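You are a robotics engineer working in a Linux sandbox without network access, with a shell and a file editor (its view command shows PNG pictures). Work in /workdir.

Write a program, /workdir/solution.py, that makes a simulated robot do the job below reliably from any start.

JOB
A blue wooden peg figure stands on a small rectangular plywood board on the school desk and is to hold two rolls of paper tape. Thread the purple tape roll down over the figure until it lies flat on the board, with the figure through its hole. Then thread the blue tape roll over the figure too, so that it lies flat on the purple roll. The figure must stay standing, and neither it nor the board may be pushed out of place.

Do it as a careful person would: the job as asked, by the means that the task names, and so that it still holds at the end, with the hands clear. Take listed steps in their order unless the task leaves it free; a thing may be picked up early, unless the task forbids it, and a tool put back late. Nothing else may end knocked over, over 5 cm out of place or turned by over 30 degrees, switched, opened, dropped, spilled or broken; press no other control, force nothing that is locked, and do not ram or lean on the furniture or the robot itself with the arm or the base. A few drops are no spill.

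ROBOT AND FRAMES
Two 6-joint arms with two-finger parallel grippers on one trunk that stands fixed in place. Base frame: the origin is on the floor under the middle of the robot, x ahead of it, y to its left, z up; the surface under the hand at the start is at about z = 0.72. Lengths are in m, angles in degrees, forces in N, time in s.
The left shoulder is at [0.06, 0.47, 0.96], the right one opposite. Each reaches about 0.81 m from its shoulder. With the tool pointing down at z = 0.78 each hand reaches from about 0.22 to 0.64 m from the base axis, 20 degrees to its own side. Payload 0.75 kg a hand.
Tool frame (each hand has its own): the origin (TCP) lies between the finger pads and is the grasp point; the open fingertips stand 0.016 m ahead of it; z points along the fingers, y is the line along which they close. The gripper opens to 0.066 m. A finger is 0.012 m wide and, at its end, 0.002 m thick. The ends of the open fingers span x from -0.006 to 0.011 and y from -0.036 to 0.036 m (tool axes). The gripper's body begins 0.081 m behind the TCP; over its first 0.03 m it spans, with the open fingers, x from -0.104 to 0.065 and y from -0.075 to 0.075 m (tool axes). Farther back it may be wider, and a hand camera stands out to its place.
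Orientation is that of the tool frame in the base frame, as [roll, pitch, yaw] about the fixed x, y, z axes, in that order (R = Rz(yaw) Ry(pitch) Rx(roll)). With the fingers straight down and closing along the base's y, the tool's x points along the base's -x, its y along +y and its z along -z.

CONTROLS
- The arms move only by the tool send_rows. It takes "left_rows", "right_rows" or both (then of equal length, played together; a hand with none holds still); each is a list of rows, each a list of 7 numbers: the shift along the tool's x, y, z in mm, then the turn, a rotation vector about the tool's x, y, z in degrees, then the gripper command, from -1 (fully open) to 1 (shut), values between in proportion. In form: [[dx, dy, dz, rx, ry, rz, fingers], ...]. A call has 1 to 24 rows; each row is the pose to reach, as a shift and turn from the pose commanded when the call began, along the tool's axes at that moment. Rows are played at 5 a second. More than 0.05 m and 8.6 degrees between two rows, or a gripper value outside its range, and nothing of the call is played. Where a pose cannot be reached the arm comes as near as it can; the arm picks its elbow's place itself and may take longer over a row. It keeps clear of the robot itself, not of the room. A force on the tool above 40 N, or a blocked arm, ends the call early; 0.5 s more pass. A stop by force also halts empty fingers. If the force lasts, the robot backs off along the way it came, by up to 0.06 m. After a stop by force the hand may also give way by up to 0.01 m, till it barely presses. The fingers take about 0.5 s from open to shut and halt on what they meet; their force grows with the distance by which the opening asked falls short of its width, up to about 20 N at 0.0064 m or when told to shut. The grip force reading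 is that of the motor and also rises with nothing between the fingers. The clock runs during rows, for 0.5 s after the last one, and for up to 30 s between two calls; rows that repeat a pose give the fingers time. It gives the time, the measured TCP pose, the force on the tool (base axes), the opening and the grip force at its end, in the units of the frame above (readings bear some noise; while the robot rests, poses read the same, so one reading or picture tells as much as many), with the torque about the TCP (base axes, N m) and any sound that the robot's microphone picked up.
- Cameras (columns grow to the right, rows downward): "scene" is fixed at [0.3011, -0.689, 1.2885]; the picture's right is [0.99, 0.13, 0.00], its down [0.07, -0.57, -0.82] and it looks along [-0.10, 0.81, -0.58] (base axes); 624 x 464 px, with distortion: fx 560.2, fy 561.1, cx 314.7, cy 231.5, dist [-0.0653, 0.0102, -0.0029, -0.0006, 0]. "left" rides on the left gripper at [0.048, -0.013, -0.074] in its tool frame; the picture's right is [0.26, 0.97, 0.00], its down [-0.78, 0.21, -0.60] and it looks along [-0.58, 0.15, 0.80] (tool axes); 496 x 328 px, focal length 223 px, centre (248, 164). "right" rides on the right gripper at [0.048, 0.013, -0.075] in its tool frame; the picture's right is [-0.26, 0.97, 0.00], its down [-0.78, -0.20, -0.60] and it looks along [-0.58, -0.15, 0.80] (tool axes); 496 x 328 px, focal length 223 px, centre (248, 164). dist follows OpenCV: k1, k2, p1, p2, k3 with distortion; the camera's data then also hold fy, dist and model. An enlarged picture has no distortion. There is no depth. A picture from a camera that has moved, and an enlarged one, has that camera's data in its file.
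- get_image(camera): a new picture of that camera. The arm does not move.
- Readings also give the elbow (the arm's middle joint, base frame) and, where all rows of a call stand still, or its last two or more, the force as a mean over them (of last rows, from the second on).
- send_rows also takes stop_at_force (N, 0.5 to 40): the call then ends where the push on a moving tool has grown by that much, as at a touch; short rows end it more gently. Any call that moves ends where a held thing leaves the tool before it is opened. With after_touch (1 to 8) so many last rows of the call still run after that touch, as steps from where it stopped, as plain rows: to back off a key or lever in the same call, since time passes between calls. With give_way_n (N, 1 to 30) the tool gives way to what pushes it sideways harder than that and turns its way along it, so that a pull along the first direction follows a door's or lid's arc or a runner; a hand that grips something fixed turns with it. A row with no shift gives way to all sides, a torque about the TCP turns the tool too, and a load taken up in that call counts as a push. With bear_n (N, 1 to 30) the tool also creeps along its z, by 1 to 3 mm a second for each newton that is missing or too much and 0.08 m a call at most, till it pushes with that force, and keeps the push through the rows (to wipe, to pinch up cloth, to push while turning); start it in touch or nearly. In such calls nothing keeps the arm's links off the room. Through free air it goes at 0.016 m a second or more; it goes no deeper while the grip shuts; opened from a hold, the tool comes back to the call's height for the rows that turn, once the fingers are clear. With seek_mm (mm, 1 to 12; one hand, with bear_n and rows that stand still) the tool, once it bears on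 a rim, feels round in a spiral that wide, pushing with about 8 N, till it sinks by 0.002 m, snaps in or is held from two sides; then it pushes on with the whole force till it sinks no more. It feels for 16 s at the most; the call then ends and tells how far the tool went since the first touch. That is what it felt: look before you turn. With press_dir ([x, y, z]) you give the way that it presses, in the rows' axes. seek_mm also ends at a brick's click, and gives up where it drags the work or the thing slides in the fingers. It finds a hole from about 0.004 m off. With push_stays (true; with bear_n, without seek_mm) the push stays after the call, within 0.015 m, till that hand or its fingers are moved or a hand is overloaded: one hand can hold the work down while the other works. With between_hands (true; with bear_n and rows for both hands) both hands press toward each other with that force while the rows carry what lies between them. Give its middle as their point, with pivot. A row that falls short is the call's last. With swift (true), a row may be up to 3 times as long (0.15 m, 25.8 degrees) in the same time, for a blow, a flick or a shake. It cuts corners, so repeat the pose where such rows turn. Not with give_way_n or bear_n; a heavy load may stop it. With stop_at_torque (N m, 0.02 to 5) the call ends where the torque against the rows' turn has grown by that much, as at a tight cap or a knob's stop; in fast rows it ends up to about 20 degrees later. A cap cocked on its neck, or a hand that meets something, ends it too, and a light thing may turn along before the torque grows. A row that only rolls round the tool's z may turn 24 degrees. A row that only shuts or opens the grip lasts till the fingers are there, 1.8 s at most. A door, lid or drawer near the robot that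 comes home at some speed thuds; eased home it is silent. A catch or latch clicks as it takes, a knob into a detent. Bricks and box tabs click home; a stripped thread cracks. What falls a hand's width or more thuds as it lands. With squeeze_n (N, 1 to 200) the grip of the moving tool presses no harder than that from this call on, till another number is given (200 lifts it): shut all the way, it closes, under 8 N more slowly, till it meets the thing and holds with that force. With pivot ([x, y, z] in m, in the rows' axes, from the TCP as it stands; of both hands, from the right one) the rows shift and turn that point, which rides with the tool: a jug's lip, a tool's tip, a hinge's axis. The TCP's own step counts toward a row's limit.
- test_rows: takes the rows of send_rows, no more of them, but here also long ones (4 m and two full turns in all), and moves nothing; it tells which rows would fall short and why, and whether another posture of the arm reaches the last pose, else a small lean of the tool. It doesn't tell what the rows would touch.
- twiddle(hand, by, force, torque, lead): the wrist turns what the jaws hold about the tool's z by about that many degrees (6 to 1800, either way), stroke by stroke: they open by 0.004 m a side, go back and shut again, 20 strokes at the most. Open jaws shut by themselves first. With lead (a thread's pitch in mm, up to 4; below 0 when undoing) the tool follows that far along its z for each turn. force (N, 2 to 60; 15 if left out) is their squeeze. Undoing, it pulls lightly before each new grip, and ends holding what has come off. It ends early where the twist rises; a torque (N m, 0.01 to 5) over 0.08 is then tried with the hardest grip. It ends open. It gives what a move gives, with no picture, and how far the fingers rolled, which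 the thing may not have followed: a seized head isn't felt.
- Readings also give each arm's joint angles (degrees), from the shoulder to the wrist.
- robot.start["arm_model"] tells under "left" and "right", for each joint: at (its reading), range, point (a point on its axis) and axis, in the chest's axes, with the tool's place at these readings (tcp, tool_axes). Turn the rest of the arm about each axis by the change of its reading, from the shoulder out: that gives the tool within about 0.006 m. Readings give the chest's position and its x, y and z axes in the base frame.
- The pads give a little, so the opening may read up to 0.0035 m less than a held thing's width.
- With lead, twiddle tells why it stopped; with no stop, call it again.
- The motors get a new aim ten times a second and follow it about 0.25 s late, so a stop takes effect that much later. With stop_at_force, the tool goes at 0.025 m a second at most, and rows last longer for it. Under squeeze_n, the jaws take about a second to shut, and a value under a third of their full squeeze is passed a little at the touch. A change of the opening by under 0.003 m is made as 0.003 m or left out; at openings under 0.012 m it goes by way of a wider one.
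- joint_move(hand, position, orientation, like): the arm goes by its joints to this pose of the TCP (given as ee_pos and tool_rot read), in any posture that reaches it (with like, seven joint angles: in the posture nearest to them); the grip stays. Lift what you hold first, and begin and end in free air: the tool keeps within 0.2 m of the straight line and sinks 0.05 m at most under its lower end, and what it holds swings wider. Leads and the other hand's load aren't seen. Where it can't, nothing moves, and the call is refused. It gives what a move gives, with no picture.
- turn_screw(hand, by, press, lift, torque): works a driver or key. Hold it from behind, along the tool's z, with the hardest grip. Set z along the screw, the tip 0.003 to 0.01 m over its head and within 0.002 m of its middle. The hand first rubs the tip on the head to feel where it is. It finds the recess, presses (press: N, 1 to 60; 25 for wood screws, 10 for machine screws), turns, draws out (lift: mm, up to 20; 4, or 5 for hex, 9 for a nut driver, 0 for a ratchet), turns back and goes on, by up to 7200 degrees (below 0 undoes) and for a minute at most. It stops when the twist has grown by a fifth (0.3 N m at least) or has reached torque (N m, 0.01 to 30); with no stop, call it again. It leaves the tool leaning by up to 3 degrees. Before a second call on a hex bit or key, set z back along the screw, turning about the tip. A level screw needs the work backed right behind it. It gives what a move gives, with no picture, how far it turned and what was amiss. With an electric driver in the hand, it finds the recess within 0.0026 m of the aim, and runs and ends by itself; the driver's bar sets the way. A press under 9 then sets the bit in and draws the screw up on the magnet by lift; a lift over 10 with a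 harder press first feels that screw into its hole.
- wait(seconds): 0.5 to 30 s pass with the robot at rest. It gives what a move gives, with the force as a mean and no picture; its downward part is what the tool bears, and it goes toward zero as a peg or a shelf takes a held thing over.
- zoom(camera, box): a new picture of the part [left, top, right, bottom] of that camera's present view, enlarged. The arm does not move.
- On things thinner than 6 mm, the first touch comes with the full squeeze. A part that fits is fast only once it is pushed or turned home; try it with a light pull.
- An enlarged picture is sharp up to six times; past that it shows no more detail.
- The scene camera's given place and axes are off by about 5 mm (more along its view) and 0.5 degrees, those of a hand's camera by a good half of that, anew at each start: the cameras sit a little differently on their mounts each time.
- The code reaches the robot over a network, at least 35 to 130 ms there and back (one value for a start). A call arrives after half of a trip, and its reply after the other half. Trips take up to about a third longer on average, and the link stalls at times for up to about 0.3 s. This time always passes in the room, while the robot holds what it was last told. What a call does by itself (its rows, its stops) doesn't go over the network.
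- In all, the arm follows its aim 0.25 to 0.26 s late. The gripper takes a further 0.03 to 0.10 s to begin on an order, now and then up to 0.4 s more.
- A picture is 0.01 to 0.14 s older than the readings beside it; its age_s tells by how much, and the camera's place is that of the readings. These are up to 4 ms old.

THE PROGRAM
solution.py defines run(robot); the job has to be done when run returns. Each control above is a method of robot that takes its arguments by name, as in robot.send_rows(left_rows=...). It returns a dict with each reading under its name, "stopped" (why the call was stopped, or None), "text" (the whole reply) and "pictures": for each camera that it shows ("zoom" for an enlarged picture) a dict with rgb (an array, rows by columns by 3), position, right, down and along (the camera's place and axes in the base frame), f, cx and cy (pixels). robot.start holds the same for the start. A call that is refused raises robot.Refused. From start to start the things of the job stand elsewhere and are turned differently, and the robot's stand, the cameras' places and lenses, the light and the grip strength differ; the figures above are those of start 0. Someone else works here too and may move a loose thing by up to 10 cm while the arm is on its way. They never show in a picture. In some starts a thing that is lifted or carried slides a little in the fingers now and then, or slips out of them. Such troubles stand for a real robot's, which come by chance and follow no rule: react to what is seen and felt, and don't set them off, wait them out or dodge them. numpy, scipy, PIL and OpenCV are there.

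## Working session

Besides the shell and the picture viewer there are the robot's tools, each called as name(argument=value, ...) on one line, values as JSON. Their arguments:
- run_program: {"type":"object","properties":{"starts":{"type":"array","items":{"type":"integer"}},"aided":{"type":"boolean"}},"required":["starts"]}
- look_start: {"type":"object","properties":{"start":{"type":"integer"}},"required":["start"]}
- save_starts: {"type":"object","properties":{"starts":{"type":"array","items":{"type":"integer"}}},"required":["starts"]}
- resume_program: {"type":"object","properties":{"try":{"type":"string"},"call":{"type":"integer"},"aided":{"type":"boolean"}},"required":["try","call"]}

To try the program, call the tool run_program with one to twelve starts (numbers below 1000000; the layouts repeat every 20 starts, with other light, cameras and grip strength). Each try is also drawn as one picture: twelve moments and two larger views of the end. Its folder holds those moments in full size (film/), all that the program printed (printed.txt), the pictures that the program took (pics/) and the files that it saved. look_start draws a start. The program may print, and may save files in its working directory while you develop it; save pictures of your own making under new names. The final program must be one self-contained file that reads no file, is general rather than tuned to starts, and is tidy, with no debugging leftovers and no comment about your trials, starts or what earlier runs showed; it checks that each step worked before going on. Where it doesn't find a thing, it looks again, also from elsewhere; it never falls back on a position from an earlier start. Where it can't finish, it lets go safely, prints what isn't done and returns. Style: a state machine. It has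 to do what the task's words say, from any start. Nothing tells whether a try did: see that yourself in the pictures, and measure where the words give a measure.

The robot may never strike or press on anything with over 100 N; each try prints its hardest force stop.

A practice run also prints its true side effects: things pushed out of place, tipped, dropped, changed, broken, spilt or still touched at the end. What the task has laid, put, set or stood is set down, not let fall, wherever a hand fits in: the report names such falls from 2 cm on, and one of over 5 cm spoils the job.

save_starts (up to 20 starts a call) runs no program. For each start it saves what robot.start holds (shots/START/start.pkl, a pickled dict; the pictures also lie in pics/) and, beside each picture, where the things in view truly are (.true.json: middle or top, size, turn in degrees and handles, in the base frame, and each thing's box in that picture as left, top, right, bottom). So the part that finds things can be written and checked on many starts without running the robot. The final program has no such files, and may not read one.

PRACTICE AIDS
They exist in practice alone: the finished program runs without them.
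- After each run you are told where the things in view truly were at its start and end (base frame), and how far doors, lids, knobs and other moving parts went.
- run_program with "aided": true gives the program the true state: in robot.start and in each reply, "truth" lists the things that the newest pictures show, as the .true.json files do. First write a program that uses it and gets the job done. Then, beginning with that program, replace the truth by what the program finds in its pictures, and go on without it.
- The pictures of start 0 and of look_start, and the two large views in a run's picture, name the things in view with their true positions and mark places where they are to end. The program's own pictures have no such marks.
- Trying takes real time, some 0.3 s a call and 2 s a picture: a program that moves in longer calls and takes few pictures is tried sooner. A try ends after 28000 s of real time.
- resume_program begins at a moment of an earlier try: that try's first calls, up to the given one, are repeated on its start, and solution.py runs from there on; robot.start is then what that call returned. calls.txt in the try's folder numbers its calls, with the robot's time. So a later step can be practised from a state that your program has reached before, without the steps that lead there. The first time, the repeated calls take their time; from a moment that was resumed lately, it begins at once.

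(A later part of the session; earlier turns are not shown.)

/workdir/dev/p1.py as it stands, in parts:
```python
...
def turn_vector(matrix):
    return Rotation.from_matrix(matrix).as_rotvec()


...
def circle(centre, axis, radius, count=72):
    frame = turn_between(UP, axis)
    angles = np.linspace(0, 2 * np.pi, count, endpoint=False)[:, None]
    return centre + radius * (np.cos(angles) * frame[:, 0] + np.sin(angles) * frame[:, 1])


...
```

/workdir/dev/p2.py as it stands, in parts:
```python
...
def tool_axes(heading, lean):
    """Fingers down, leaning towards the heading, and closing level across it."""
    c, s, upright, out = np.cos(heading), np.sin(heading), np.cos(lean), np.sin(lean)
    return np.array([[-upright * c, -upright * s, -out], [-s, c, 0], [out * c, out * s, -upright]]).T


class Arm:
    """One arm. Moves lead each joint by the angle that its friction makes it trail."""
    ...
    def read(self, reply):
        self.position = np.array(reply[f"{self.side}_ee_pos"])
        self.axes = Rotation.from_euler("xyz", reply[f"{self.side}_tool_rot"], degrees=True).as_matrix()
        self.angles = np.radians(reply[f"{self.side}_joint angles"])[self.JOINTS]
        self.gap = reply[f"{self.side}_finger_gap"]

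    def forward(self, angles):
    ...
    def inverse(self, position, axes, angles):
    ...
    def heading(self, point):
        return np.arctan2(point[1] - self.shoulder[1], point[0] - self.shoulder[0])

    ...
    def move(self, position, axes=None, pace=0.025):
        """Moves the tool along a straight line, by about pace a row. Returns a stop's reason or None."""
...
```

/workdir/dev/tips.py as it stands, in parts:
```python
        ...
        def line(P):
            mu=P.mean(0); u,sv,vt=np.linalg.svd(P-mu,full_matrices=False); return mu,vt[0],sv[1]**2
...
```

```bash
cd /workdir && cat runs/005_start4/printed.txt | cut -c1-200 | head -120; sed -n 1,12p runs/005_start4/calls.txt | cut -c1-250
```

```text
purple right 9.787819056713978
  move left [-139.4  229.3   23.3] err [-1.3  0.6  0.4] [-0.7 -0.5  0.1] bias [ 5.2  4.9 -4.4 -6.9  3.5  5.6] trail [1.5 9.  4.1 1.3 1.8 1.4] 
  move right [  28.3  105.9 -153.5] err [-1.1 -0.  -1. ] [-0.2  0.4 -0.1] bias [-0.9 -1.1  0.   0.  -2.3 -3.2] trail [1.9 9.4 4.5 2.  2.4 2.3] 
  move right [  2.1   0.  -80. ] err [ 1.2 -1.4 -2. ] [-0.6 -0.   0. ] bias [-1.5 -4.4  1.7  9.9 -0.7 -9.9] trail [2.2 9.  4.7 3.  2.3 3.1] 
  move right [-1.2  1.4  2. ] err [-0.3 -0.8 -0.8] [0.1 0.3 0.1] bias [-0.7 -5.3  2.5  8.5 -2.  -7.7] trail [1.9 9.8 4.8 2.8 1.2 2.7] 
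  move right [0.3 0.8 0.8] err [-0.9 -0.8  0.9] [-0.  -0.2 -0.1] bias [-0.2 -4.2  1.1  8.4 -1.2 -7.3] trail [2.3 9.1 4.5 2.9 0.6 3.1] 
  move right [ 0.9  0.8 -0.9] err [1.4 0.7 1.1] [ 0.1 -0.4  0.2] bias [-0.3 -3.8  1.2  8.4 -0.3 -7.3] trail [2.2 9.4 4.4 2.9 1.2 3.1] 
tip [0.7 0.6 2.1] roll err [20.  59.   0.5] [0. 0.] 0.0 0.0
  move right [ 0.  0. 60.] err [-1.4  0.7 -0.7] [ 0.2  0.1 -0.1] bias [-0.3 -3.2 -0.5  8.4  0.2 -7.3] trail [2.2 9.3 4.9 2.9 1.3 3.1] 
  move right [-42.4 -47.  -60.9] err [ 0.7 -0.9  0.5] [-0.   0.1  0.5] bias [ 1.4 -3.5  1.   6.3 -1.7  0. ] trail [1.9 9.2 5.3 3.3 1.8 1.8] 
  move right [-0.7  0.9 -0.5] err [0.3 1.1 0. ] [-0.2  0.1 -0. ] bias [-0.2 -3.5  1.6  8.8 -2.4 -3.8] trail [0.9 9.2 5.5 2.8 2.  0. ] 
  move right [-0.3 -1.1 -0. ] err [0.7 1.2 0.7] [ 0.1 -0.2 -0.5] bias [-0.9 -3.   1.7  8.8 -2.1 -6.2] trail [1.3 8.9 5.5 2.9 1.9 1.5] 
  move right [-0.7 -1.2 -0.7] err [ 0.1 -0.5  0.6] [ 0.2 -0.  -0.4] bias [-0.3 -2.6  1.7  8.8 -2.6 -5.7] trail [1.  9.1 5.5 2.9 1.5 1.2] 
tip [0.6 0.3 2.1] roll err [-3.3 -6.2 -2.1] [ 3.9 -0. ] 0.9476190476190476 0.9264960971379012
  move right [ -5.6  -3.8 -37.7] err [-1.3 -0.1 -0.2] [ 0.2 -0.  -0.3] bias [ 0.4 -2.1 -0.1  8.8 -1.5 -3.5] trail [0.9 9.3 5.2 2.9 1.2 0.8] 
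  move right [1.3 0.1 0.2] err [ 1.9 -0.   0.1] [ 0.1 -0.2 -0.4] bias [ 0.5 -2.6  1.1  8.1 -1.1 -4.5] trail [1.  9.2 4.3 3.1 1.4 0.2] 
  move right [-1.9  0.  -0.1] err [0.4 0.3 0.3] [ 0.  -0.2 -0.4] bias [ 0.2 -2.3  0.8  9.  -0.3 -4.5] trail [0.8 9.  4.2 2.9 1.8 0.2] 
tip [1.2 0.6 2. ] roll err [-0.5 -6.2 -3. ] [3.7 0.3] 0.9528301886792453 0.9417026034179844
  move right [  2.1  -1.5 -26.2] err [0.6 0.7 0.1] [ 0.2 -0.3 -0.8] bias [-0.2 -2.2  0.3  7.4  1.7 -7.5] trail [1.  9.  4.4 2.1 1.1 1.1] 
tip [0.6 0.1 1. ] roll err [ 0.5 -5.8 -2.9] [3.7 0.3] 0.957345971563981 0.9482564679415073
gap 0.0432
  move right [  0.   0. 100.] err [-0.   0.4 -0.4] [ 0.1 -0.   0.3] bias [-0.2 -2.6  0.1  5.4  2.3 -3.4] trail [1.  9.1 4.4 2.5 1.2 0.5] 
gap 0.0432
  move right [211.2 105.8  -0.4] err [-1.4  0.2 -2.8] [ 0.   0.4 -0.1] bias [-0.4 -4.2 -1.   5.5  1.8 -4.4] trail [0.9 8.7 4.5 2.6 1.1 0.6] 
  move right [ 1.4 -0.2  2.8] err [-0.3 -0.7 -1. ] [-0.2  0.4 -0. ] bias [-0.4 -5.5  0.6  5.5  1.8 -4.4] trail [0.9 9.7 4.3 2.6 1.1 0.6] 
  move right [0.3 0.7 1. ] err [-0.5  0.  -0.9] [0.1 0.5 0. ] bias [-0.4 -6.4  2.4  4.9 -1.2 -4.4] trail [ 0.9 10.2  5.8  2.4  3.3  0.6] 
  move right [ 0.5 -0.   0.9] err [-1.5 -0.2 -1.4] [-0.   0.6  0.1] bias [-0.2 -7.   2.9  4.9 -2.9 -4.4] trail [ 1.  10.5  6.1  2.4  4.3  0.6] 
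true roll [-3.  8. 96.] 2 fig [0.46, -0.11, 0.758] 0 read [ 1.9 -9.2 -2.4]
  move right [-3. -8. -1.] err [-1.3 -0.1 -3.1] [0.1 0.3 0.1] bias [ 0.  -7.8  2.   4.1 -2.4 -2.8] trail [ 0.7 10.7  5.8  2.3  4.1  0.4] 
  move right [1.3 0.1 3.1] err [-1.  -0.5 -0.7] [-0.1  0.3  0.3] bias [ 0.2 -8.   2.   4.4 -3.3 -1.3] trail [ 0.8 10.8  5.8  2.   3.5  1.6] 
  move right [1.  0.5 0.7] err [ 0.7 -1.   0.1] [-0.1 -0.2 -0. ] bias [ 0.4 -8.   2.   4.4 -2.6 -1.2] trail [ 0.9 10.8  5.8  2.   3.1  1.6] 
  move right [-0.7  1.  -0.1] err [ 0.7 -1.   0.4] [-0.2 -0.2 -0. ] bias [ 0.5 -8.   2.   4.4 -2.  -1.2] trail [ 1.  10.8  5.8  2.   3.4  1.6] 
true roll [ 1. -1. 96.] 2 fig [0.46, -0.11, 0.758] 0 read [ 2.3 -8.4 -3. ]
  move right [-0.1  1.4 -1. ] err [0.9 0.8 0.4] [-0.1 -0.1 -0. ] bias [ 0.1 -8.3  2.8  5.  -2.1 -1.2] trail [ 0.8 10.6  5.5  2.3  3.4  1.6] 
  move right [-0.9 -0.8 -0.4] err [-0.1  0.6  0.2] [-0.2  0.1 -0. ] bias [-0.4 -8.3  3.1  5.  -2.1 -1.2] trail [ 1.2 10.6  5.7  2.3  3.4  1.6] 
true roll [ 0.  1. 95.] 2 fig [0.46, -0.11, 0.758] 0 read [ 1.7 -9.1 -2.8]
  move right [ -0.7  -0.8 -15. ] err [-0.8 -0.9 -0.3] [ 0.2  0.2 -0.3] bias [ 0.3 -8.3  2.9  3.9 -2.8 -1.1] trail [ 1.  10.6  5.6  2.   3.6  1.6] 
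  move right [0.8 0.9 0.3] err [ 2.8 -0.9  1.6] [-0.5 -0.4  0.2] bias [ 0.  -8.3  4.8  6.3 -2.7 -1.1] trail [ 0.8 10.6  4.5  0.4  3.6  1.6] 
  move right [-2.8  0.9 -1.6] err [-1.9 -1.1 -2. ] [-0.2  0.3 -0. ] bias [ 0.2 -8.4  3.5  7.2 -2.7 -1.1] trail [ 0.8 10.6  3.9  0.8  3.6  1.6] 
  move right [1.9 1.1 2. ] err [-1.1 -0.1 -0.6] [ 0.1  0.3 -0.1] bias [ 0.3 -8.4  3.3  6.8 -3.7 -1.1] trail [ 0.8 10.6  3.9  0.6  3.1  1.6] 
true roll [-1. -1. 77.] 2 fig [0.46, -0.11, 0.758] 0 read [ 1.9 -8.8 -0.4]
  move right [ 1.4  0.1 -9. ] err [-0.3 -0.1 -0.3] [ 0.  -0.1 -0.1] bias [ 0.4 -7.9  2.3  6.8 -2.6 -1.1] trail [ 0.8 10.8  3.5  0.6  2.6  1.6] 
true roll [ 0.  0. 67.] 2 fig [0.46, -0.11, 0.758] 0 read [ 1.7 -9.1  0.3]
  move right [  0.  -0. -11.] err [0.8 0.3 0.1] [ 0.  -0.2 -0.1] bias [ 0.4 -8.   2.4  6.8 -1.7 -1.1] trail [ 0.8 10.8  3.5  0.6  2.3  1.6] 
  move right [-0.8 -0.3 -0.1] err [ 0.6 -0.1 -0.2] [ 0.  -0.1 -0.6] bias [ 0.3 -8.   2.4  6.8 -1.2 -1.1] trail [ 0.9 10.8  3.5  0.6  2.6  1.6] 
true roll [ 0.  0. 56.] 2 fig [0.46, -0.11, 0.758] 0 read [ 2.2 -8.8  0.1]
  move right [  0.   0. -10.] err [-1.  -0.3 -0. ] [-0.1  0.1 -0. ] bias [ 0.2 -7.4  1.2  6.8 -1.1 -1.6] trail [ 0.9 10.9  3.3  0.6  2.6  1.7] 
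  move right [1.  0.3 0. ] err [-0.7 -0.3 -1.9] [-0.1  0.2 -0. ] bias [ 0.2 -8.1  1.1  6.8 -1.1 -1.6] trail [ 0.9 10.8  3.4  0.6  2.6  1.7] 
  move right [0.7 0.3 1.9] err [-1.1  0.1 -1.9] [0.1 0.4 0. ] bias [ 0.2 -9.   1.1  6.8 -1.1 -1.6] trail [ 0.9 11.4  3.4  0.6  2.6  1.7] 
  move right [ 1.1 -0.1  1.9] err [-0.1  0.1 -1.1] [0.1 0.1 0. ] bias [ 0.2 -9.5  1.4  6.8 -1.1 -1.6] trail [ 0.9 11.7  3.5  0.6  2.6  1.7] 
true roll [ 0.  0. 46.] 2 fig [0.46, -0.11, 0.758] 0 read [ 2.1 -8.8 -1. ]
  move right [  0.  -0. -10.] err [-1.9  0.3 -0.8] [-0.   0.4  0. ] bias [ 0.1 -9.4  0.6  6.8 -2.1 -1.6] trail [ 0.8 11.7  3.2  0.6  2.8  1.7] 
  move right [ 1.9 -0.3  0.8] err [ 1.9 -1.   1.5] [ 0.1 -0.3 -0.2] bias [ 0.7 -9.4  1.8  6.8 -2.1 -1.6] trail [ 0.5 11.7  2.5  0.6  2.8  1.7] 
  move right [-1.9  1.  -1.5] err [ 1.9 -0.6  1.6] [ 0.  -0.3 -0.2] bias [ 0.8 -9.4  2.9  6.8 -2.1 -1.6] trail [ 0.6 11.7  3.   0.6  2.8  1.7] 
  move right [-1.9  0.6 -1.6] err [ 0.4 -0.1  0.6] [ 0.  -0.1 -0.2] bias [ 0.9 -9.4  2.9  6.8 -2.1 -1.6] trail [ 0.6 11.7  3.   0.6  2.8  1.7] 
true roll [ 1.  0. 29.] 3 fig [0.46, -0.11, 0.758] 0 read [ 1.5 -8.6  6.6]
  move right [-0.8  0.7 -3. ] err [ 0.1 -0.8  1.5] [-0.1 -0.  -0.2] bias [ 1.  -8.6  3.   6.8 -2.9 -1.6] trail [ 0.6 12.   3.1  0.6  3.   1.7] 
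  move right [-0.1  0.8 -1.5] err [0.3 0.4 0.4] [ 0.  -0.1 -0.2] bias [ 0.8 -8.4  3.   7.1 -2.6 -3.3] trail [ 0.6 12.   3.1  0.7  2.9  2.1] 
true roll [-1.  1. 26.] 3 fig [0.46, -0.11, 0.758] 0 read [ 2.4 -9.1  7. ]
  move right [ 0.1 -1.4 -8. ] err [0.8 0.1 0.1] [-0.1 -0.3  0.3] bias [ 0.7 -8.3  2.7  7.1 -1.1 -2.1] trail [ 0.6 12.1  3.2  0.7  2.6  1.8] 
  move right [-0.8 -0.1 -0.1] err [-1.   0.5 -0.3] [0.1 0.3 0. ] bias [ 0.7 -8.3  2.7  7.1 -2.4 -1.7] trail [ 0.6 12.1  3.2  0.7  1.6  2.2] 
  move right [ 1.  -0.5  0.3] err [-0.7  0.5  0. ] [0.1 0.2 0. ] bias [ 0.7 -8.3  2.7  7.1 -3.  -1.7] trail [ 0.6 12.1  3.2  0.7  2.   2.2] 
  move right [ 0.7 -0.5  0. ] err [-0.4  0.5  0.3] [ 0.1  0.2 -0.1] bias [ 0.7 -8.3  2.7  7.1 -3.8 -1.7] trail [ 0.6 12.1  3.2  0.7  2.3  2.2] 
true roll [ 0.  0. 19.] 3 fig [0.46, -0.11, 0.758] 0 read [ 1.8 -9.   6.3]
  move right [  0.   -0.  -10.5] err [0.3 0.2 0.3] [ 0.1 -0.  -0.1] bias [ 0.8 -8.3  3.1  7.1 -4.  -1.7] trail [ 0.7 12.1  3.4  0.7  2.4  2.2] 
  move right [ 0.  0. 90.] err [-1.6  0.  -1.3] [ 0.2 -0.  -0.1] bias [ 1.3 -7.2 -0.9  5.5 -1.3 -0.8] trail [ 0.7 11.7  4.2  1.3  3.1  2.4] 
  move right [ 0.  0. 80.] err [-0.   0.6  0.4] [ 0.  -0.   0.1] bias [ 0.9 -7.1 -0.6  5.4 -1.7 -0.8] trail [ 0.7 11.6  4.2  1.3  3.   2.4] 
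blue right 13.864395657374134
  move left [ 1.3 -0.6 -0.4] err [-0.7 -0.7 -2.3] [-0.1  0.5 -0.2] bias [ 4.9  3.4 -4.9 -7.5  3.   6.5] trail [1.2 7.7 4.5 1.8 1.4 2.1] 
  move right [123.  154.1 -42.5] err [-0.4 -0.6 -3.9] [-0.4  0.6  0.1] bias [  0.4 -13.    7.    8.5  -7.4  -0.7] trail [ 0.6 10.   3.4  1.   2.4  2.4] 
  move right [  0.8   0.6 -77.4] err [ 0.3 -0.2  0. ] [-0.  -0.1 -0. ] bias [  0.5 -12.5   6.1   8.6  -6.1  -0.7] trail [ 0.6 10.1  2.9  1.   1.7  2.4] 
tip [0.3 0.2 1. ] roll err [  2.4 -12.5  -2.3] [2.8 2. ] 0.9753694581280788 0.9222767419038272
  move right [ -9.5  -8.6 -37.9] err [-0.2  0.1  2.2] [ 0.  -0.4 -0.1] bias [ 0.4 -8.2  0.1  8.8 -1.6 -2. ] trail [ 0.6 10.6  1.5  1.   0.7  2.5] 
  move right [ 0.2 -0.1 -2.2] err [-1.7 -0.1 -3. ] [ 0.1  0.3 -0.1] bias [ 0.4 -8.5 -2.   8.8 -0.5 -2. ] trail [ 0.6 10.6  3.   1.   1.5  2.5] 
  move right [1.7 0.1 3. ] err [ 2.6 -0.2  4.5] [ 0.1 -0.1 -0.1] bias [ 0.6 -9.4  2.5  8.8 -3.8 -2. ] trail [ 0.7 11.4  0.6  1.   0.   2.5] 
  move right [-2.6  0.2 -4.5] err [ 2.8 -0.2  4.2] [ 0.1 -0.3 -0.1] bias [ 0.8 -9.8  6.4  8.8 -6.  -2. ] trail [ 0.8 11.6  2.9  1.   1.3  2.5] 
tip [0.9 0.1 2.2] roll err [  4.2 -11.1  -3.5] [2.8 2. ] 0.9906542056074766 0.9281269446172993
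  move right [ -0.6  -0.6 -30.3] err [-1.2 -1.3  1.1] [-0.   0.3  0.4] bias [ 1.6 -8.7  5.4  8.8 -7.6 -2. ] trail [ 0.5 12.1  3.2  1.   1.7  2.5] 
  move right [ 1.2  1.3 -1.1] err [-0.7 -1.1  1.2] [-0.   0.3  0.3] bias [ 1.6 -8.7  5.4  8.8 -7.6 -2. ] trail [ 0.5 12.1  3.2  1.   1.7  2.5] stopped in row 1 (right hand): the force on the tool pass
tip [1.2 0.1 2. ] roll err [ 5.6 -9.8 -3.1] [3. 2.] 1.0 0.939066852367688
gap 0.0445
  move right [  0.   0. 100.] err [-0.3  2.5  0.3] [ 0.6 -0.3  0.3] bias [ 1.6 -5.5 -1.   8.8 -2.6  0.7] trail [ 0.5 11.4  4.   1.   2.8  3.7] 
  move right [ 0.3 -2.5 -0.3] err [0.6 4.3 0.9] [ 1.1 -0.5 -0.1] bias [ 1.1 -3.5 -4.4  1.1  1.1  0.9] trail [ 0.6 12.6  4.6  3.5  3.7  3.8] 
  move right [-0.6 -4.3 -0.9] err [0.5 0.8 1.5] [ 0.  -0.1  0.1] bias [ 0.7 -3.3 -3.8  1.1  0.7  0.9] trail [ 0.6 12.7  4.5  3.5  3.6  3.8] 
  move right [-0.5 -0.8 -1.5] err [-0.1  0.7 -2.1] [ 0.  -0.2  0.1] bias [ 0.5 -2.8 -7.2  1.1  4.3  0.9] trail [ 0.7 12.9  1.9  3.5  0.9  3.8] 
gap 0.0444
  move right [ -65.3 -163.2    0.3] err [4.8 3.  5.5] [ 0.8 -0.6  0.3] bias [ 0.5 -2.9  1.2 -6.4  0.9  6.5] trail [ 0.7 12.9  3.2  1.   1.4  1.8] 
  move right [-4.8 -3.  -5.5] err [-0.9  0.5 -0.4] [ 0.2  0.2 -0.2] bias [ 0.5 -2.9  0.6 -7.3  0.5  5.7] trail [ 0.7 12.9  3.1  1.6  1.5  1.2] 
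  move right [ 0.9 -0.5  0.4] err [ 0.6  0.6 -0.1] [ 0.2 -0.3 -0.2] bias [ 0.5 -2.6 -0.2 -7.9  2.2  5.7] trail [ 0.7 13.   3.7  2.   1.1  1.2] 
true roll [-1. 11. 98.] 0 fig [0.46, -0.11, 0.758] 0 read [  1.1 -10.   -3.1]
  move right [-6.5 -8.9 -3. ] err [-0.8 -0.4  2.8] [-0.1 -0.1  0.3] bias [ 0.7 -0.5 -1.3 -7.9  1.9  7.3] trail [ 0.6 12.   3.2  2.   1.2  0.4] 
  move right [ 0.8  0.4 -2.8] err [-1.9 -0.9 -3.2] [-0.1  0.5 -0.2] bias [ 0.9 -1.4 -2.1 -7.9  1.7  6.1] trail [ 0.8 11.5  3.6  2.   1.2  0. ] 
  move right [1.9 0.9 3.2] err [0.4 0.6 0.6] [ 0.1 -0.  -0.4] bias [ 0.7 -1.4 -1.7 -7.9  1.7  4.6] trail [ 0.7 11.5  3.5  1.9  1.2  0.9] 
  move right [-0.4 -0.6 -0.6] err [0.4 0.2 0.5] [-0.1 -0.1  0.3] bias [ 0.6 -1.4 -1.7 -7.9  2.1  5.4] trail [ 0.7 11.5  3.5  1.9  1.1  0.5] 
true roll [ 1.  0. 96.] 1 fig [0.46, -0.11, 0.758] 0 read [ 0.3 -9.7 -3.6]
  move right [-0.8  0.7 -1. ] err [-0.7 -0.5 -1. ] [-0.1  0.1  0.4] bias [ 0.8 -1.4 -2.3 -7.9  2.1  7.1] trail [ 0.8 11.5  3.2  1.9  1.1  1.5] 
  move right [0.7 0.5 1. ] err [-0.1 -0.   0.3] [0.1 0.1 0.1] bias [ 0.9 -1.4 -2.1 -7.9  1.4  7.9] trail [ 0.9 11.5  3.1  1.9  0.6  2. ] 
true roll [-1.  0. 95.] 0 fig [0.46, -0.11, 0.758] 0 read [ 1.1 -9.8 -3.3]
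  move right [  0.8  -0.7 -15. ] err [-0.   0.4  0.1] [-0.   0.1  0.1] bias [ 0.8 -1.5 -1.9 -8.   0.9  7.9] trail [ 1.  11.4  3.1  2.   0.8  2. ] 
true roll [ 0.  0. 80.] 0 fig [0.46, -0.11, 0.758] 0 read [ 0.8 -9.5 -3.2]
  move right [  0.   0. -12.] err [ 1.  -0.2  0.7] [ 0.  -0.   0.1] bias [ 0.8 -1.8 -0.5 -8.   0.2  7.9] trail [ 1.  11.3  3.5  2.   1.   2. ] 
  move right [-1.   0.2 -0.7] err [0.  0.  0.5] [ 0.1 -0.2 -0.1] bias [ 0.9 -1.1 -1.4 -8.   1.3  7.9] trail [ 1.  10.9  3.2  2.   0.7  2. ] 
true roll [ 0.  1. 69.] 0 fig [0.46, -0.11, 0.758] 0 read [  0.9 -10.5  -3.7]
  move right [ -0.7  -0.8 -13. ] err [-0.   0.4 -0.5] [ 0.1 -0.1 -0.4] bias [ 0.7 -1.1 -2.2 -8.   2.6  7.9] trail [ 1.1 10.9  3.1  2.   0.4  2. ] 
true roll [-1.  0. 55.] 0 fig [0.46, -0.11, 0.758] 0 read [  1.6 -10.2  -3.2]
  move right [ 0.8 -0.7 -9. ] err [-2.2  0.6 -1.5] [ 0.2  0.5 -0.4] bias [ 0.6 -1.2 -3.1 -8.   1.6  5.3] trail [ 1.2 10.9  3.6  2.   0.6  2.6] 
  move right [ 2.2 -0.6  1.5] err [0.7 0.5 0.6] [-0.   0.1  0. ] bias [ 0.4 -1.2 -2.  -8.   0.5  5.1] trail [ 1.2 10.9  3.1  2.   0.9  2.7] 
  move right [-0.7 -0.5 -0.6] err [1.3 0.4 0.6] [ 0.1 -0.2  0.1] bias [ 0.4 -1.3 -1.5 -8.   0.9  5.1] trail [ 1.2 10.9  3.4  2.   0.8  2.7] 
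  move right [-1.3 -0.4 -0.6] err [ 0.2 -0.1 -0. ] [ 0.  -0.1  0.2] bias [ 0.4 -1.3 -1.7 -8.6  1.6  6.5] trail [ 1.2 10.9  3.3  2.1  1.4  3.6] 
true roll [ 1.  0. 46.] 0 fig [0.46, -0.11, 0.758] 0 read [  0.8 -10.1  -3.2]
  move right [ -0.8   0.7 -10. ] err [-1.3  0.8 -1.5] [-0.   0.3 -0.4] bias [-0.2 -1.8 -2.2 -8.6  1.4  3.8] trail [ 0.9 10.8  3.2  2.1  1.4  2.5] 
  move right [ 1.3 -0.8  1.5] err [ 1.  -0.1  0. ] [ 0.  -0.3  0.3] bias [-0.  -1.8 -2.3 -9.6  2.7  5.8] trail [ 0.8 10.8  3.3  1.5  1.   1.3] 
  move right [-1.   0.1  0. ] err [ 0.9 -0.4  0.3] [ 0.  -0.3  0.4] bias [  0.3  -1.8  -2.3 -10.3   4.1   7.9] trail [ 0.9 10.8  3.3  2.   1.8  2.4] 
  move right [-0.9  0.4 -0.3] err [ 0.7 -0.7  0.4] [-0.1 -0.1 -0.1] bias [ 0.4 -1.8 -2.  -9.8  4.2  7.3] trail [ 1.  10.8  3.1  1.7  1.9  2.2] 
true roll [ 1.  0. 37.] 0 fig [0.46, -0.11, 0.758] 0 read [  0.8 -10.2  -3.8]
  move right [ -0.8   0.7 -11. ] err [-0.8  0.7 -0.1] [-0.1  0.3 -0.2] bias [-0.2 -1.8 -1.9 -8.6  3.   7.3] trail [ 0.8 10.8  3.2  2.4  2.5  2.2] 
  move right [ 0.8 -0.7  0.1] err [0.5 0.5 0.4] [ 0.1 -0.1 -0.2] bias [-0.3 -1.8 -1.9 -8.9  3.4  6.7] trail [ 0.9 10.8  3.2  2.2  2.3  2.4] 
  move right [-0.5 -0.5 -0.4] err [-0.2  0.4  0.4] [ 0.1  0.1 -0.2] bias [-0.4 -1.8 -1.9 -8.9  2.9  6.7] trail [ 0.9 10.8  3.2  2.2  2.   2.4] 
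true roll [-1.  0. 26.] 0 fig [0.46, -0.11, 0.758] 0 read [  1.3 -10.   -3.4]
  move right [ 0.8 -0.7 -2.5] err [-0.6 -0.9 -0.3] [ 0.1  0.1 -0.3] bias [-0.  -1.7 -2.5 -8.9  2.9  6.7] trail [ 0.8 10.8  3.4  2.2  2.   2.4] 
1 3.2 s send_rows
2 6.0 s send_rows
3 8.2 s send_rows
4 9.7 s send_rows
5 11.1 s send_rows
6 12.5 s send_rows
7 12.6 s get_image
8 14.3 s send_rows
9 14.4 s get_image
10 16.6 s send_rows
11 18.0 s send_rows
12 19.4 s send_rows
```

```bash
cd /workdir && cat > dev/e3.py <<'E'

import pickle
def run(robot):
    LOG=[]
    try:
        arm=Arm(robot,'right'); other=Arm(robot,'left')
        park=np.array([0.3,0.4,1.0]); other.move(park,tool_axes(other.heading(park),0.1))
        lean=np.radians(18); head=np.radians(48)
        p=arm.shoulder+(0.555+0.2*np.sin(lean))*np.array([np.cos(head),np.sin(head),0]); p[2]=0.86
        arm.move(p,tool_axes(head,lean))
        q0=arm.inverse(arm.position,arm.axes,arm.angles)
        def go(q,rows=2,tag=''):
            pose=arm.forward(q)[:2]; o,ax=arm.command
            row=[*map(float,ax.T@(pose[0]-o)*1000),*map(float,np.degrees(turn_vector(ax.T@pose[1]))),-1.0]
            r=robot.send_rows(right_rows=[row]*rows); arm.read(r); arm.command=(arm.position,arm.axes) if r['stopped'] else pose
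            LOG.append(dict(tag=tag,aim=q.copy(),q=arm.inverse(arm.position,arm.axes,arm.angles),ang=arm.angles.copy(),p=arm.position.copy(),R=arm.axes.copy(),F=r['right_ft_force'],t=r['time'],stop=r['stopped']))
        tri=lambda u:2/np.pi*np.arcsin(np.sin(2*np.pi*u))
        amp=np.radians([0.8,2.0,1.5,1.0,1.0,1.0]); per=np.array([48,64,56,40,44,36])
        for k in range(130): go(q0+amp*tri(k/per),tag='tri')
        rng=np.random.default_rng(0); q=q0.copy()
        for k in range(110):
            q=q0+np.clip((q-q0)*0.6+amp*rng.normal(size=6)*0.45,-amp,amp); go(q,tag='rnd')
            if k%5==0: go(q,rows=5,tag='hold')
    finally: pickle.dump(LOG,open('log.pkl','wb'))
E
cat dev/p1.py dev/p2.py dev/e3.py > solution.py
```

```text
(no output)
```

run_program(starts=[4,8,11])

```text
start 4: the program ran to its end; ended at 289 s after 264 calls; force stops 0; side effects: none; picture: runs/006_start4/film.png
truly, at the start (base frame, m): paper tape roll middle [0.394, -0.268, 0.727], turned 55.0 degrees; plywood plaque middle [0.46, -0.11, 0.724], turned -90.0 degrees; paper tape roll middle [0.395, 0.067, 0.727], turned -103.0 degrees; wooden peg figure middle [0.46, -0.11, 0.758], turned -90.0 degrees; twine reel middle [0.542, -0.315, 0.736], turned -86.0 degrees; pink paper middle [0.48, -0.48, 0.732], its own corners [[0.338, -0.382, 0.732], [0.342, -0.582, 0.732], [0.622, -0.578, 0.732], [0.618, -0.378, 0.732]], 100% lying open; plywood offcut middle [0.558, 0.109, 0.729], turned -115.0 degrees; pink folder middle [0.475, -0.48, 0.726], turned -88.0 degrees; plywood offcut middle [0.581, 0.131, 0.735], turned -39.0 degrees; plywood offcut middle [0.57, 0.122, 0.723], turned -70.0 degrees; button middle [0.581, -0.247, 0.722], turned -72.0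 degrees; drawing paper middle [0.595, 0.168, 0.72], its own corners [[0.447, 0.273, 0.721], [0.446, 0.063, 0.721], [0.743, 0.063, 0.72], [0.743, 0.273, 0.72]], 100% lying open; twine reel middle [0.643, -0.302, 0.736], turned -65.0 degrees; button middle [0.584, -0.216, 0.722], turned -99.0 degrees; button middle [0.616, -0.247, 0.722], turned -90.0 degrees; button middle [0.582, -0.18, 0.722], turned -96.0 degrees
truly, at the end (base frame, m): paper tape roll middle [0.394, -0.268, 0.727], turned 55.0 degrees; plywood plaque middle [0.46, -0.11, 0.724], turned -90.0 degrees; paper tape roll middle [0.395, 0.067, 0.727], turned -103.0 degrees; wooden peg figure middle [0.46, -0.11, 0.758], turned -90.0 degrees; plywood offcut middle [0.558, 0.109, 0.729], turned -115.0 degrees; plywood offcut middle [0.57, 0.122, 0.723], turned -70.0 degrees; plywood offcut middle [0.581, 0.131, 0.735], turned -39.0 degrees; button middle [0.582, -0.18, 0.722], turned -96.0 degrees; drawing paper middle [0.595, 0.168, 0.72], its own corners [[0.447, 0.273, 0.721], [0.446, 0.063, 0.721], [0.743, 0.063, 0.72], [0.743, 0.273, 0.72]], 100% lying open; button middle [0.618, -0.183, 0.722], turned -76.0 degrees; button middle [0.584, -0.216, 0.722], turned -99.0 degrees; bead tray middle [0.7, -0.1, 0.728], turned -90.0 degrees; button middle [0.618, -0.214, 0.722], turned -93.0 degrees; button middle [0.581, -0.247, 0.722], turned -72.0 degrees; button middle [0.616, -0.247, 0.722], turned -90.0 degrees; stapler middle [0.515, 0.458, 0.803], turned -112.0 degrees
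truly, parts that move: clear bead case lid turns from 0 (shut) to 105 (open) degrees: -0 at the start, -0 to -0 on the way, -0 at the end

start 8: the program ran to its end; ended at 277 s after 264 calls; force stops 0; side effects: none; picture: runs/006_start8/film.png
truly, at the start (base frame, m): paper tape roll middle [0.384, -0.152, 0.727], turned -123.0 degrees; plywood plaque middle [0.51, -0.01, 0.724], turned -90.0 degrees; paper tape roll middle [0.438, 0.161, 0.727], turned -86.0 degrees; wooden peg figure middle [0.51, -0.01, 0.758], turned -90.0 degrees; twine reel middle [0.592, -0.215, 0.736], turned -86.0 degrees; plywood offcut middle [0.608, 0.209, 0.729], turned -115.0 degrees; plywood offcut middle [0.631, 0.231, 0.735], turned -39.0 degrees; plywood offcut middle [0.62, 0.222, 0.723], turned -70.0 degrees; button middle [0.631, -0.148, 0.722], turned -73.0 degrees; button middle [0.634, -0.116, 0.722], turned -99.0 degrees; button middle [0.632, -0.081, 0.722], turned -96.0 degrees; pink paper middle [0.53, -0.38, 0.732], its own corners [[0.388, -0.283, 0.732], [0.392, -0.482, 0.732], [0.672, -0.478, 0.732], [0.668, -0.278, 0.732]], 100% lying open; drawing paper middle [0.645, 0.268, 0.72], its own corners [[0.497, 0.373, 0.721], [0.497, 0.163, 0.721], [0.794, 0.163, 0.72], [0.794, 0.373, 0.72]], 100% lying open; pink folder middle [0.525, -0.38, 0.726], turned -88.0 degrees; button middle [0.666, -0.148, 0.722], turned -90.0 degrees; clear bead case lid middle [0.658, 0.438, 0.803], turned to -0.0 degrees (shut 0.0, open 105.0)
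truly, at the end (base frame, m): paper tape roll middle [0.384, -0.152, 0.727], turned -123.0 degrees; plywood plaque middle [0.51, -0.01, 0.724], turned -90.0 degrees; paper tape roll middle [0.438, 0.161, 0.727], turned -86.0 degrees; wooden peg figure middle [0.51, -0.01, 0.758], turned -90.0 degrees; button middle [0.632, -0.081, 0.722], turned -96.0 degrees; button middle [0.634, -0.116, 0.722], turned -99.0 degrees; button middle [0.631, -0.148, 0.722], turned -73.0 degrees; button middle [0.668, -0.083, 0.722], turned -76.0 degrees; button middle [0.668, -0.114, 0.722], turned -93.0 degrees; twine reel middle [0.592, -0.215, 0.736], turned -86.0 degrees; button middle [0.666, -0.148, 0.722], turned -90.0 degrees; plywood offcut middle [0.608, 0.209, 0.729], turned -115.0 degrees; bead tray middle [0.75, 0.0, 0.728], turned -90.0 degrees; plywood offcut middle [0.62, 0.222, 0.723], turned -70.0 degrees; crumpled foil middle [0.754, -0.094, 0.734], turned -88.0 degrees; plywood offcut middle [0.631, 0.231, 0.735], turned -39.0 degrees
truly, parts that move: clear bead case lid turns from 0 (shut) to 105 (open) degrees: -0 at the start, -0 to -0 on the way, -0 at the end

start 11: the program ran to its end; ended at 273 s after 264 calls; force stops 0; side effects: none; picture: runs/006_start11/film.png
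truly, at the start (base frame, m): paper tape roll middle [0.442, -0.119, 0.727], turned -178.0 degrees; plywood plaque middle [0.51, -0.01, 0.724], turned -90.0 degrees; paper tape roll middle [0.424, 0.085, 0.727], turned -90.0 degrees; wooden peg figure middle [0.51, -0.01, 0.758], turned -90.0 degrees; plywood offcut middle [0.608, 0.209, 0.729], turned -115.0 degrees; plywood offcut middle [0.631, 0.231, 0.735], turned -39.0 degrees; plywood offcut middle [0.62, 0.222, 0.723], turned -70.0 degrees; drawing paper middle [0.645, 0.268, 0.72], its own corners [[0.497, 0.373, 0.721], [0.497, 0.163, 0.721], [0.794, 0.163, 0.72], [0.794, 0.373, 0.72]], 100% lying open; twine reel middle [0.592, -0.215, 0.736], turned -86.0 degrees; clear box middle [0.595, 0.438, 0.754], turned -90.0 degrees; button middle [0.632, -0.081, 0.722], turned -96.0 degrees; clear bead case lid middle [0.658, 0.438, 0.803], turned to -0.0 degrees (shut 0.0, open 105.0); button middle [0.634, -0.116, 0.722], turned -99.0 degrees; button middle [0.668, -0.083, 0.722], turned -76.0 degrees; button middle [0.631, -0.148, 0.722], turned -73.0 degrees
truly, at the end (base frame, m): paper tape roll middle [0.442, -0.119, 0.727], turned -178.0 degrees; plywood plaque middle [0.51, -0.01, 0.724], turned -90.0 degrees; paper tape roll middle [0.424, 0.085, 0.727], turned -90.0 degrees; wooden peg figure middle [0.51, -0.01, 0.758], turned -90.0 degrees; button middle [0.632, -0.081, 0.722], turned -96.0 degrees; button middle [0.634, -0.116, 0.722], turned -99.0 degrees; button middle [0.668, -0.083, 0.722], turned -76.0 degrees; button middle [0.631, -0.148, 0.722], turned -73.0 degrees; button middle [0.668, -0.114, 0.722], turned -93.0 degrees; twine reel middle [0.592, -0.215, 0.736], turned -86.0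 degrees; button middle [0.666, -0.148, 0.722], turned -90.0 degrees; plywood offcut middle [0.608, 0.209, 0.729], turned -115.0 degrees; bead tray middle [0.75, 0.0, 0.728], turned -90.0 degrees; plywood offcut middle [0.62, 0.222, 0.723], turned -70.0 degrees; twine reel middle [0.693, -0.202, 0.736], turned -65.0 degrees; plywood offcut middle [0.631, 0.231, 0.735], turned -39.0 degrees
truly, parts that move: clear bead case lid turns from 0 (shut) to 105 (open) degrees: -0 at the start, -0 to -0 on the way, -0 at the end
```

```bash
cd /workdir && python -c "import matplotlib; print(matplotlib.__version__)"; cat > dev/an2.py <<'E'
import pickle,numpy as np,cv2,sys
W=320
rowsim=[]
for st in (4,8,11):
    L=pickle.load(open(f'runs/006_start{st}/log.pkl','rb'))
    A=np.degrees([l['aim'] for l in L]); Q=np.degrees([l['q'] for l in L]); G=np.degrees([l['ang'] for l in L]); tags=np.array([l['tag'] for l in L])
    F=np.linalg.norm([l['F'] for l in L],axis=1); print(st,'F max',F.max(),'mean',F.mean())
    ims=[]
    for j in range(6):
        im=np.full((W,W,3),255,np.uint8); a=A[:,j]-A[0,j]; q=Q[:,j]-A[0,j]; s=W*0.42/abs(a).max()
        P=np.stack([W/2+a*s,W/2-q*s],1).astype(int)
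        cv2.line(im,(0,W),(W,0),(200,200,200))
        cv2.polylines(im,[P[tags=='tri'].astype(np.int32)],False,(255,0,0),1,cv2.LINE_AA)
        for p in P[tags=='rnd']: cv2.circle(im,tuple(map(int,p)),2,(0,0,255),-1)
        cv2.putText(im,f'{st} j{j} +-{abs(a).max():.1f}',(5,15),0,0.5,(0,0,0))
        cv2.rectangle(im,(0,0),(W-1,W-1),(0,0,0)); ims.append(im)
    rowsim.append(np.hstack(ims))
    h=np.where(tags=='hold')[0]; print('hold change rms',np.sqrt(np.mean((Q[h]-Q[h-1])**2,0)).round(3),np.round([np.linalg.norm(L[i]['p']-L[i-1]['p'])*1000 for i in h],1))
cv2.imwrite('pics/s.png',np.vstack(rowsim))
E
python dev/an2.py
```

```text
4 F max 33.39476006801067 mean 15.162192164483077
hold change rms [0.024 0.051 0.116 0.032 0.072 0.03 ] [0.6 2.  0.4 0.4 0.1 1.2 0.8 0.3 0.4 0.3 1.2 0.5 0.5 0.5 0.8 0.2 0.2 1.
 0.2 0.2 0.5 0.3]
8 F max 31.26243752492758 mean 14.23843475410737
hold change rms [0.026 0.06  0.102 0.047 0.088 0.059] [0.7 0.2 0.7 0.4 0.6 0.3 0.9 0.3 0.8 0.4 0.4 1.4 1.6 0.2 0.6 0.4 0.2 0.7
 0.2 0.2 0.8 0.2]
11 F max 32.513689424610064 mean 14.113051797683147
hold change rms [0.024 0.051 0.118 0.05  0.101 0.083] [0.6 0.3 0.2 0.3 0.5 0.9 0.2 0.5 0.2 0.2 1.3 0.4 1.5 0.2 0.9 0.2 0.4 0.9
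 0.4 0.2 1.1 0.5]Traceback (most recent call last):
  File "<string>", line 1, in <module>
    import matplotlib; print(matplotlib.__version__)
    ^^^^^^^^^^^^^^^^^
ModuleNotFoundError: No module named 'matplotlib'
```

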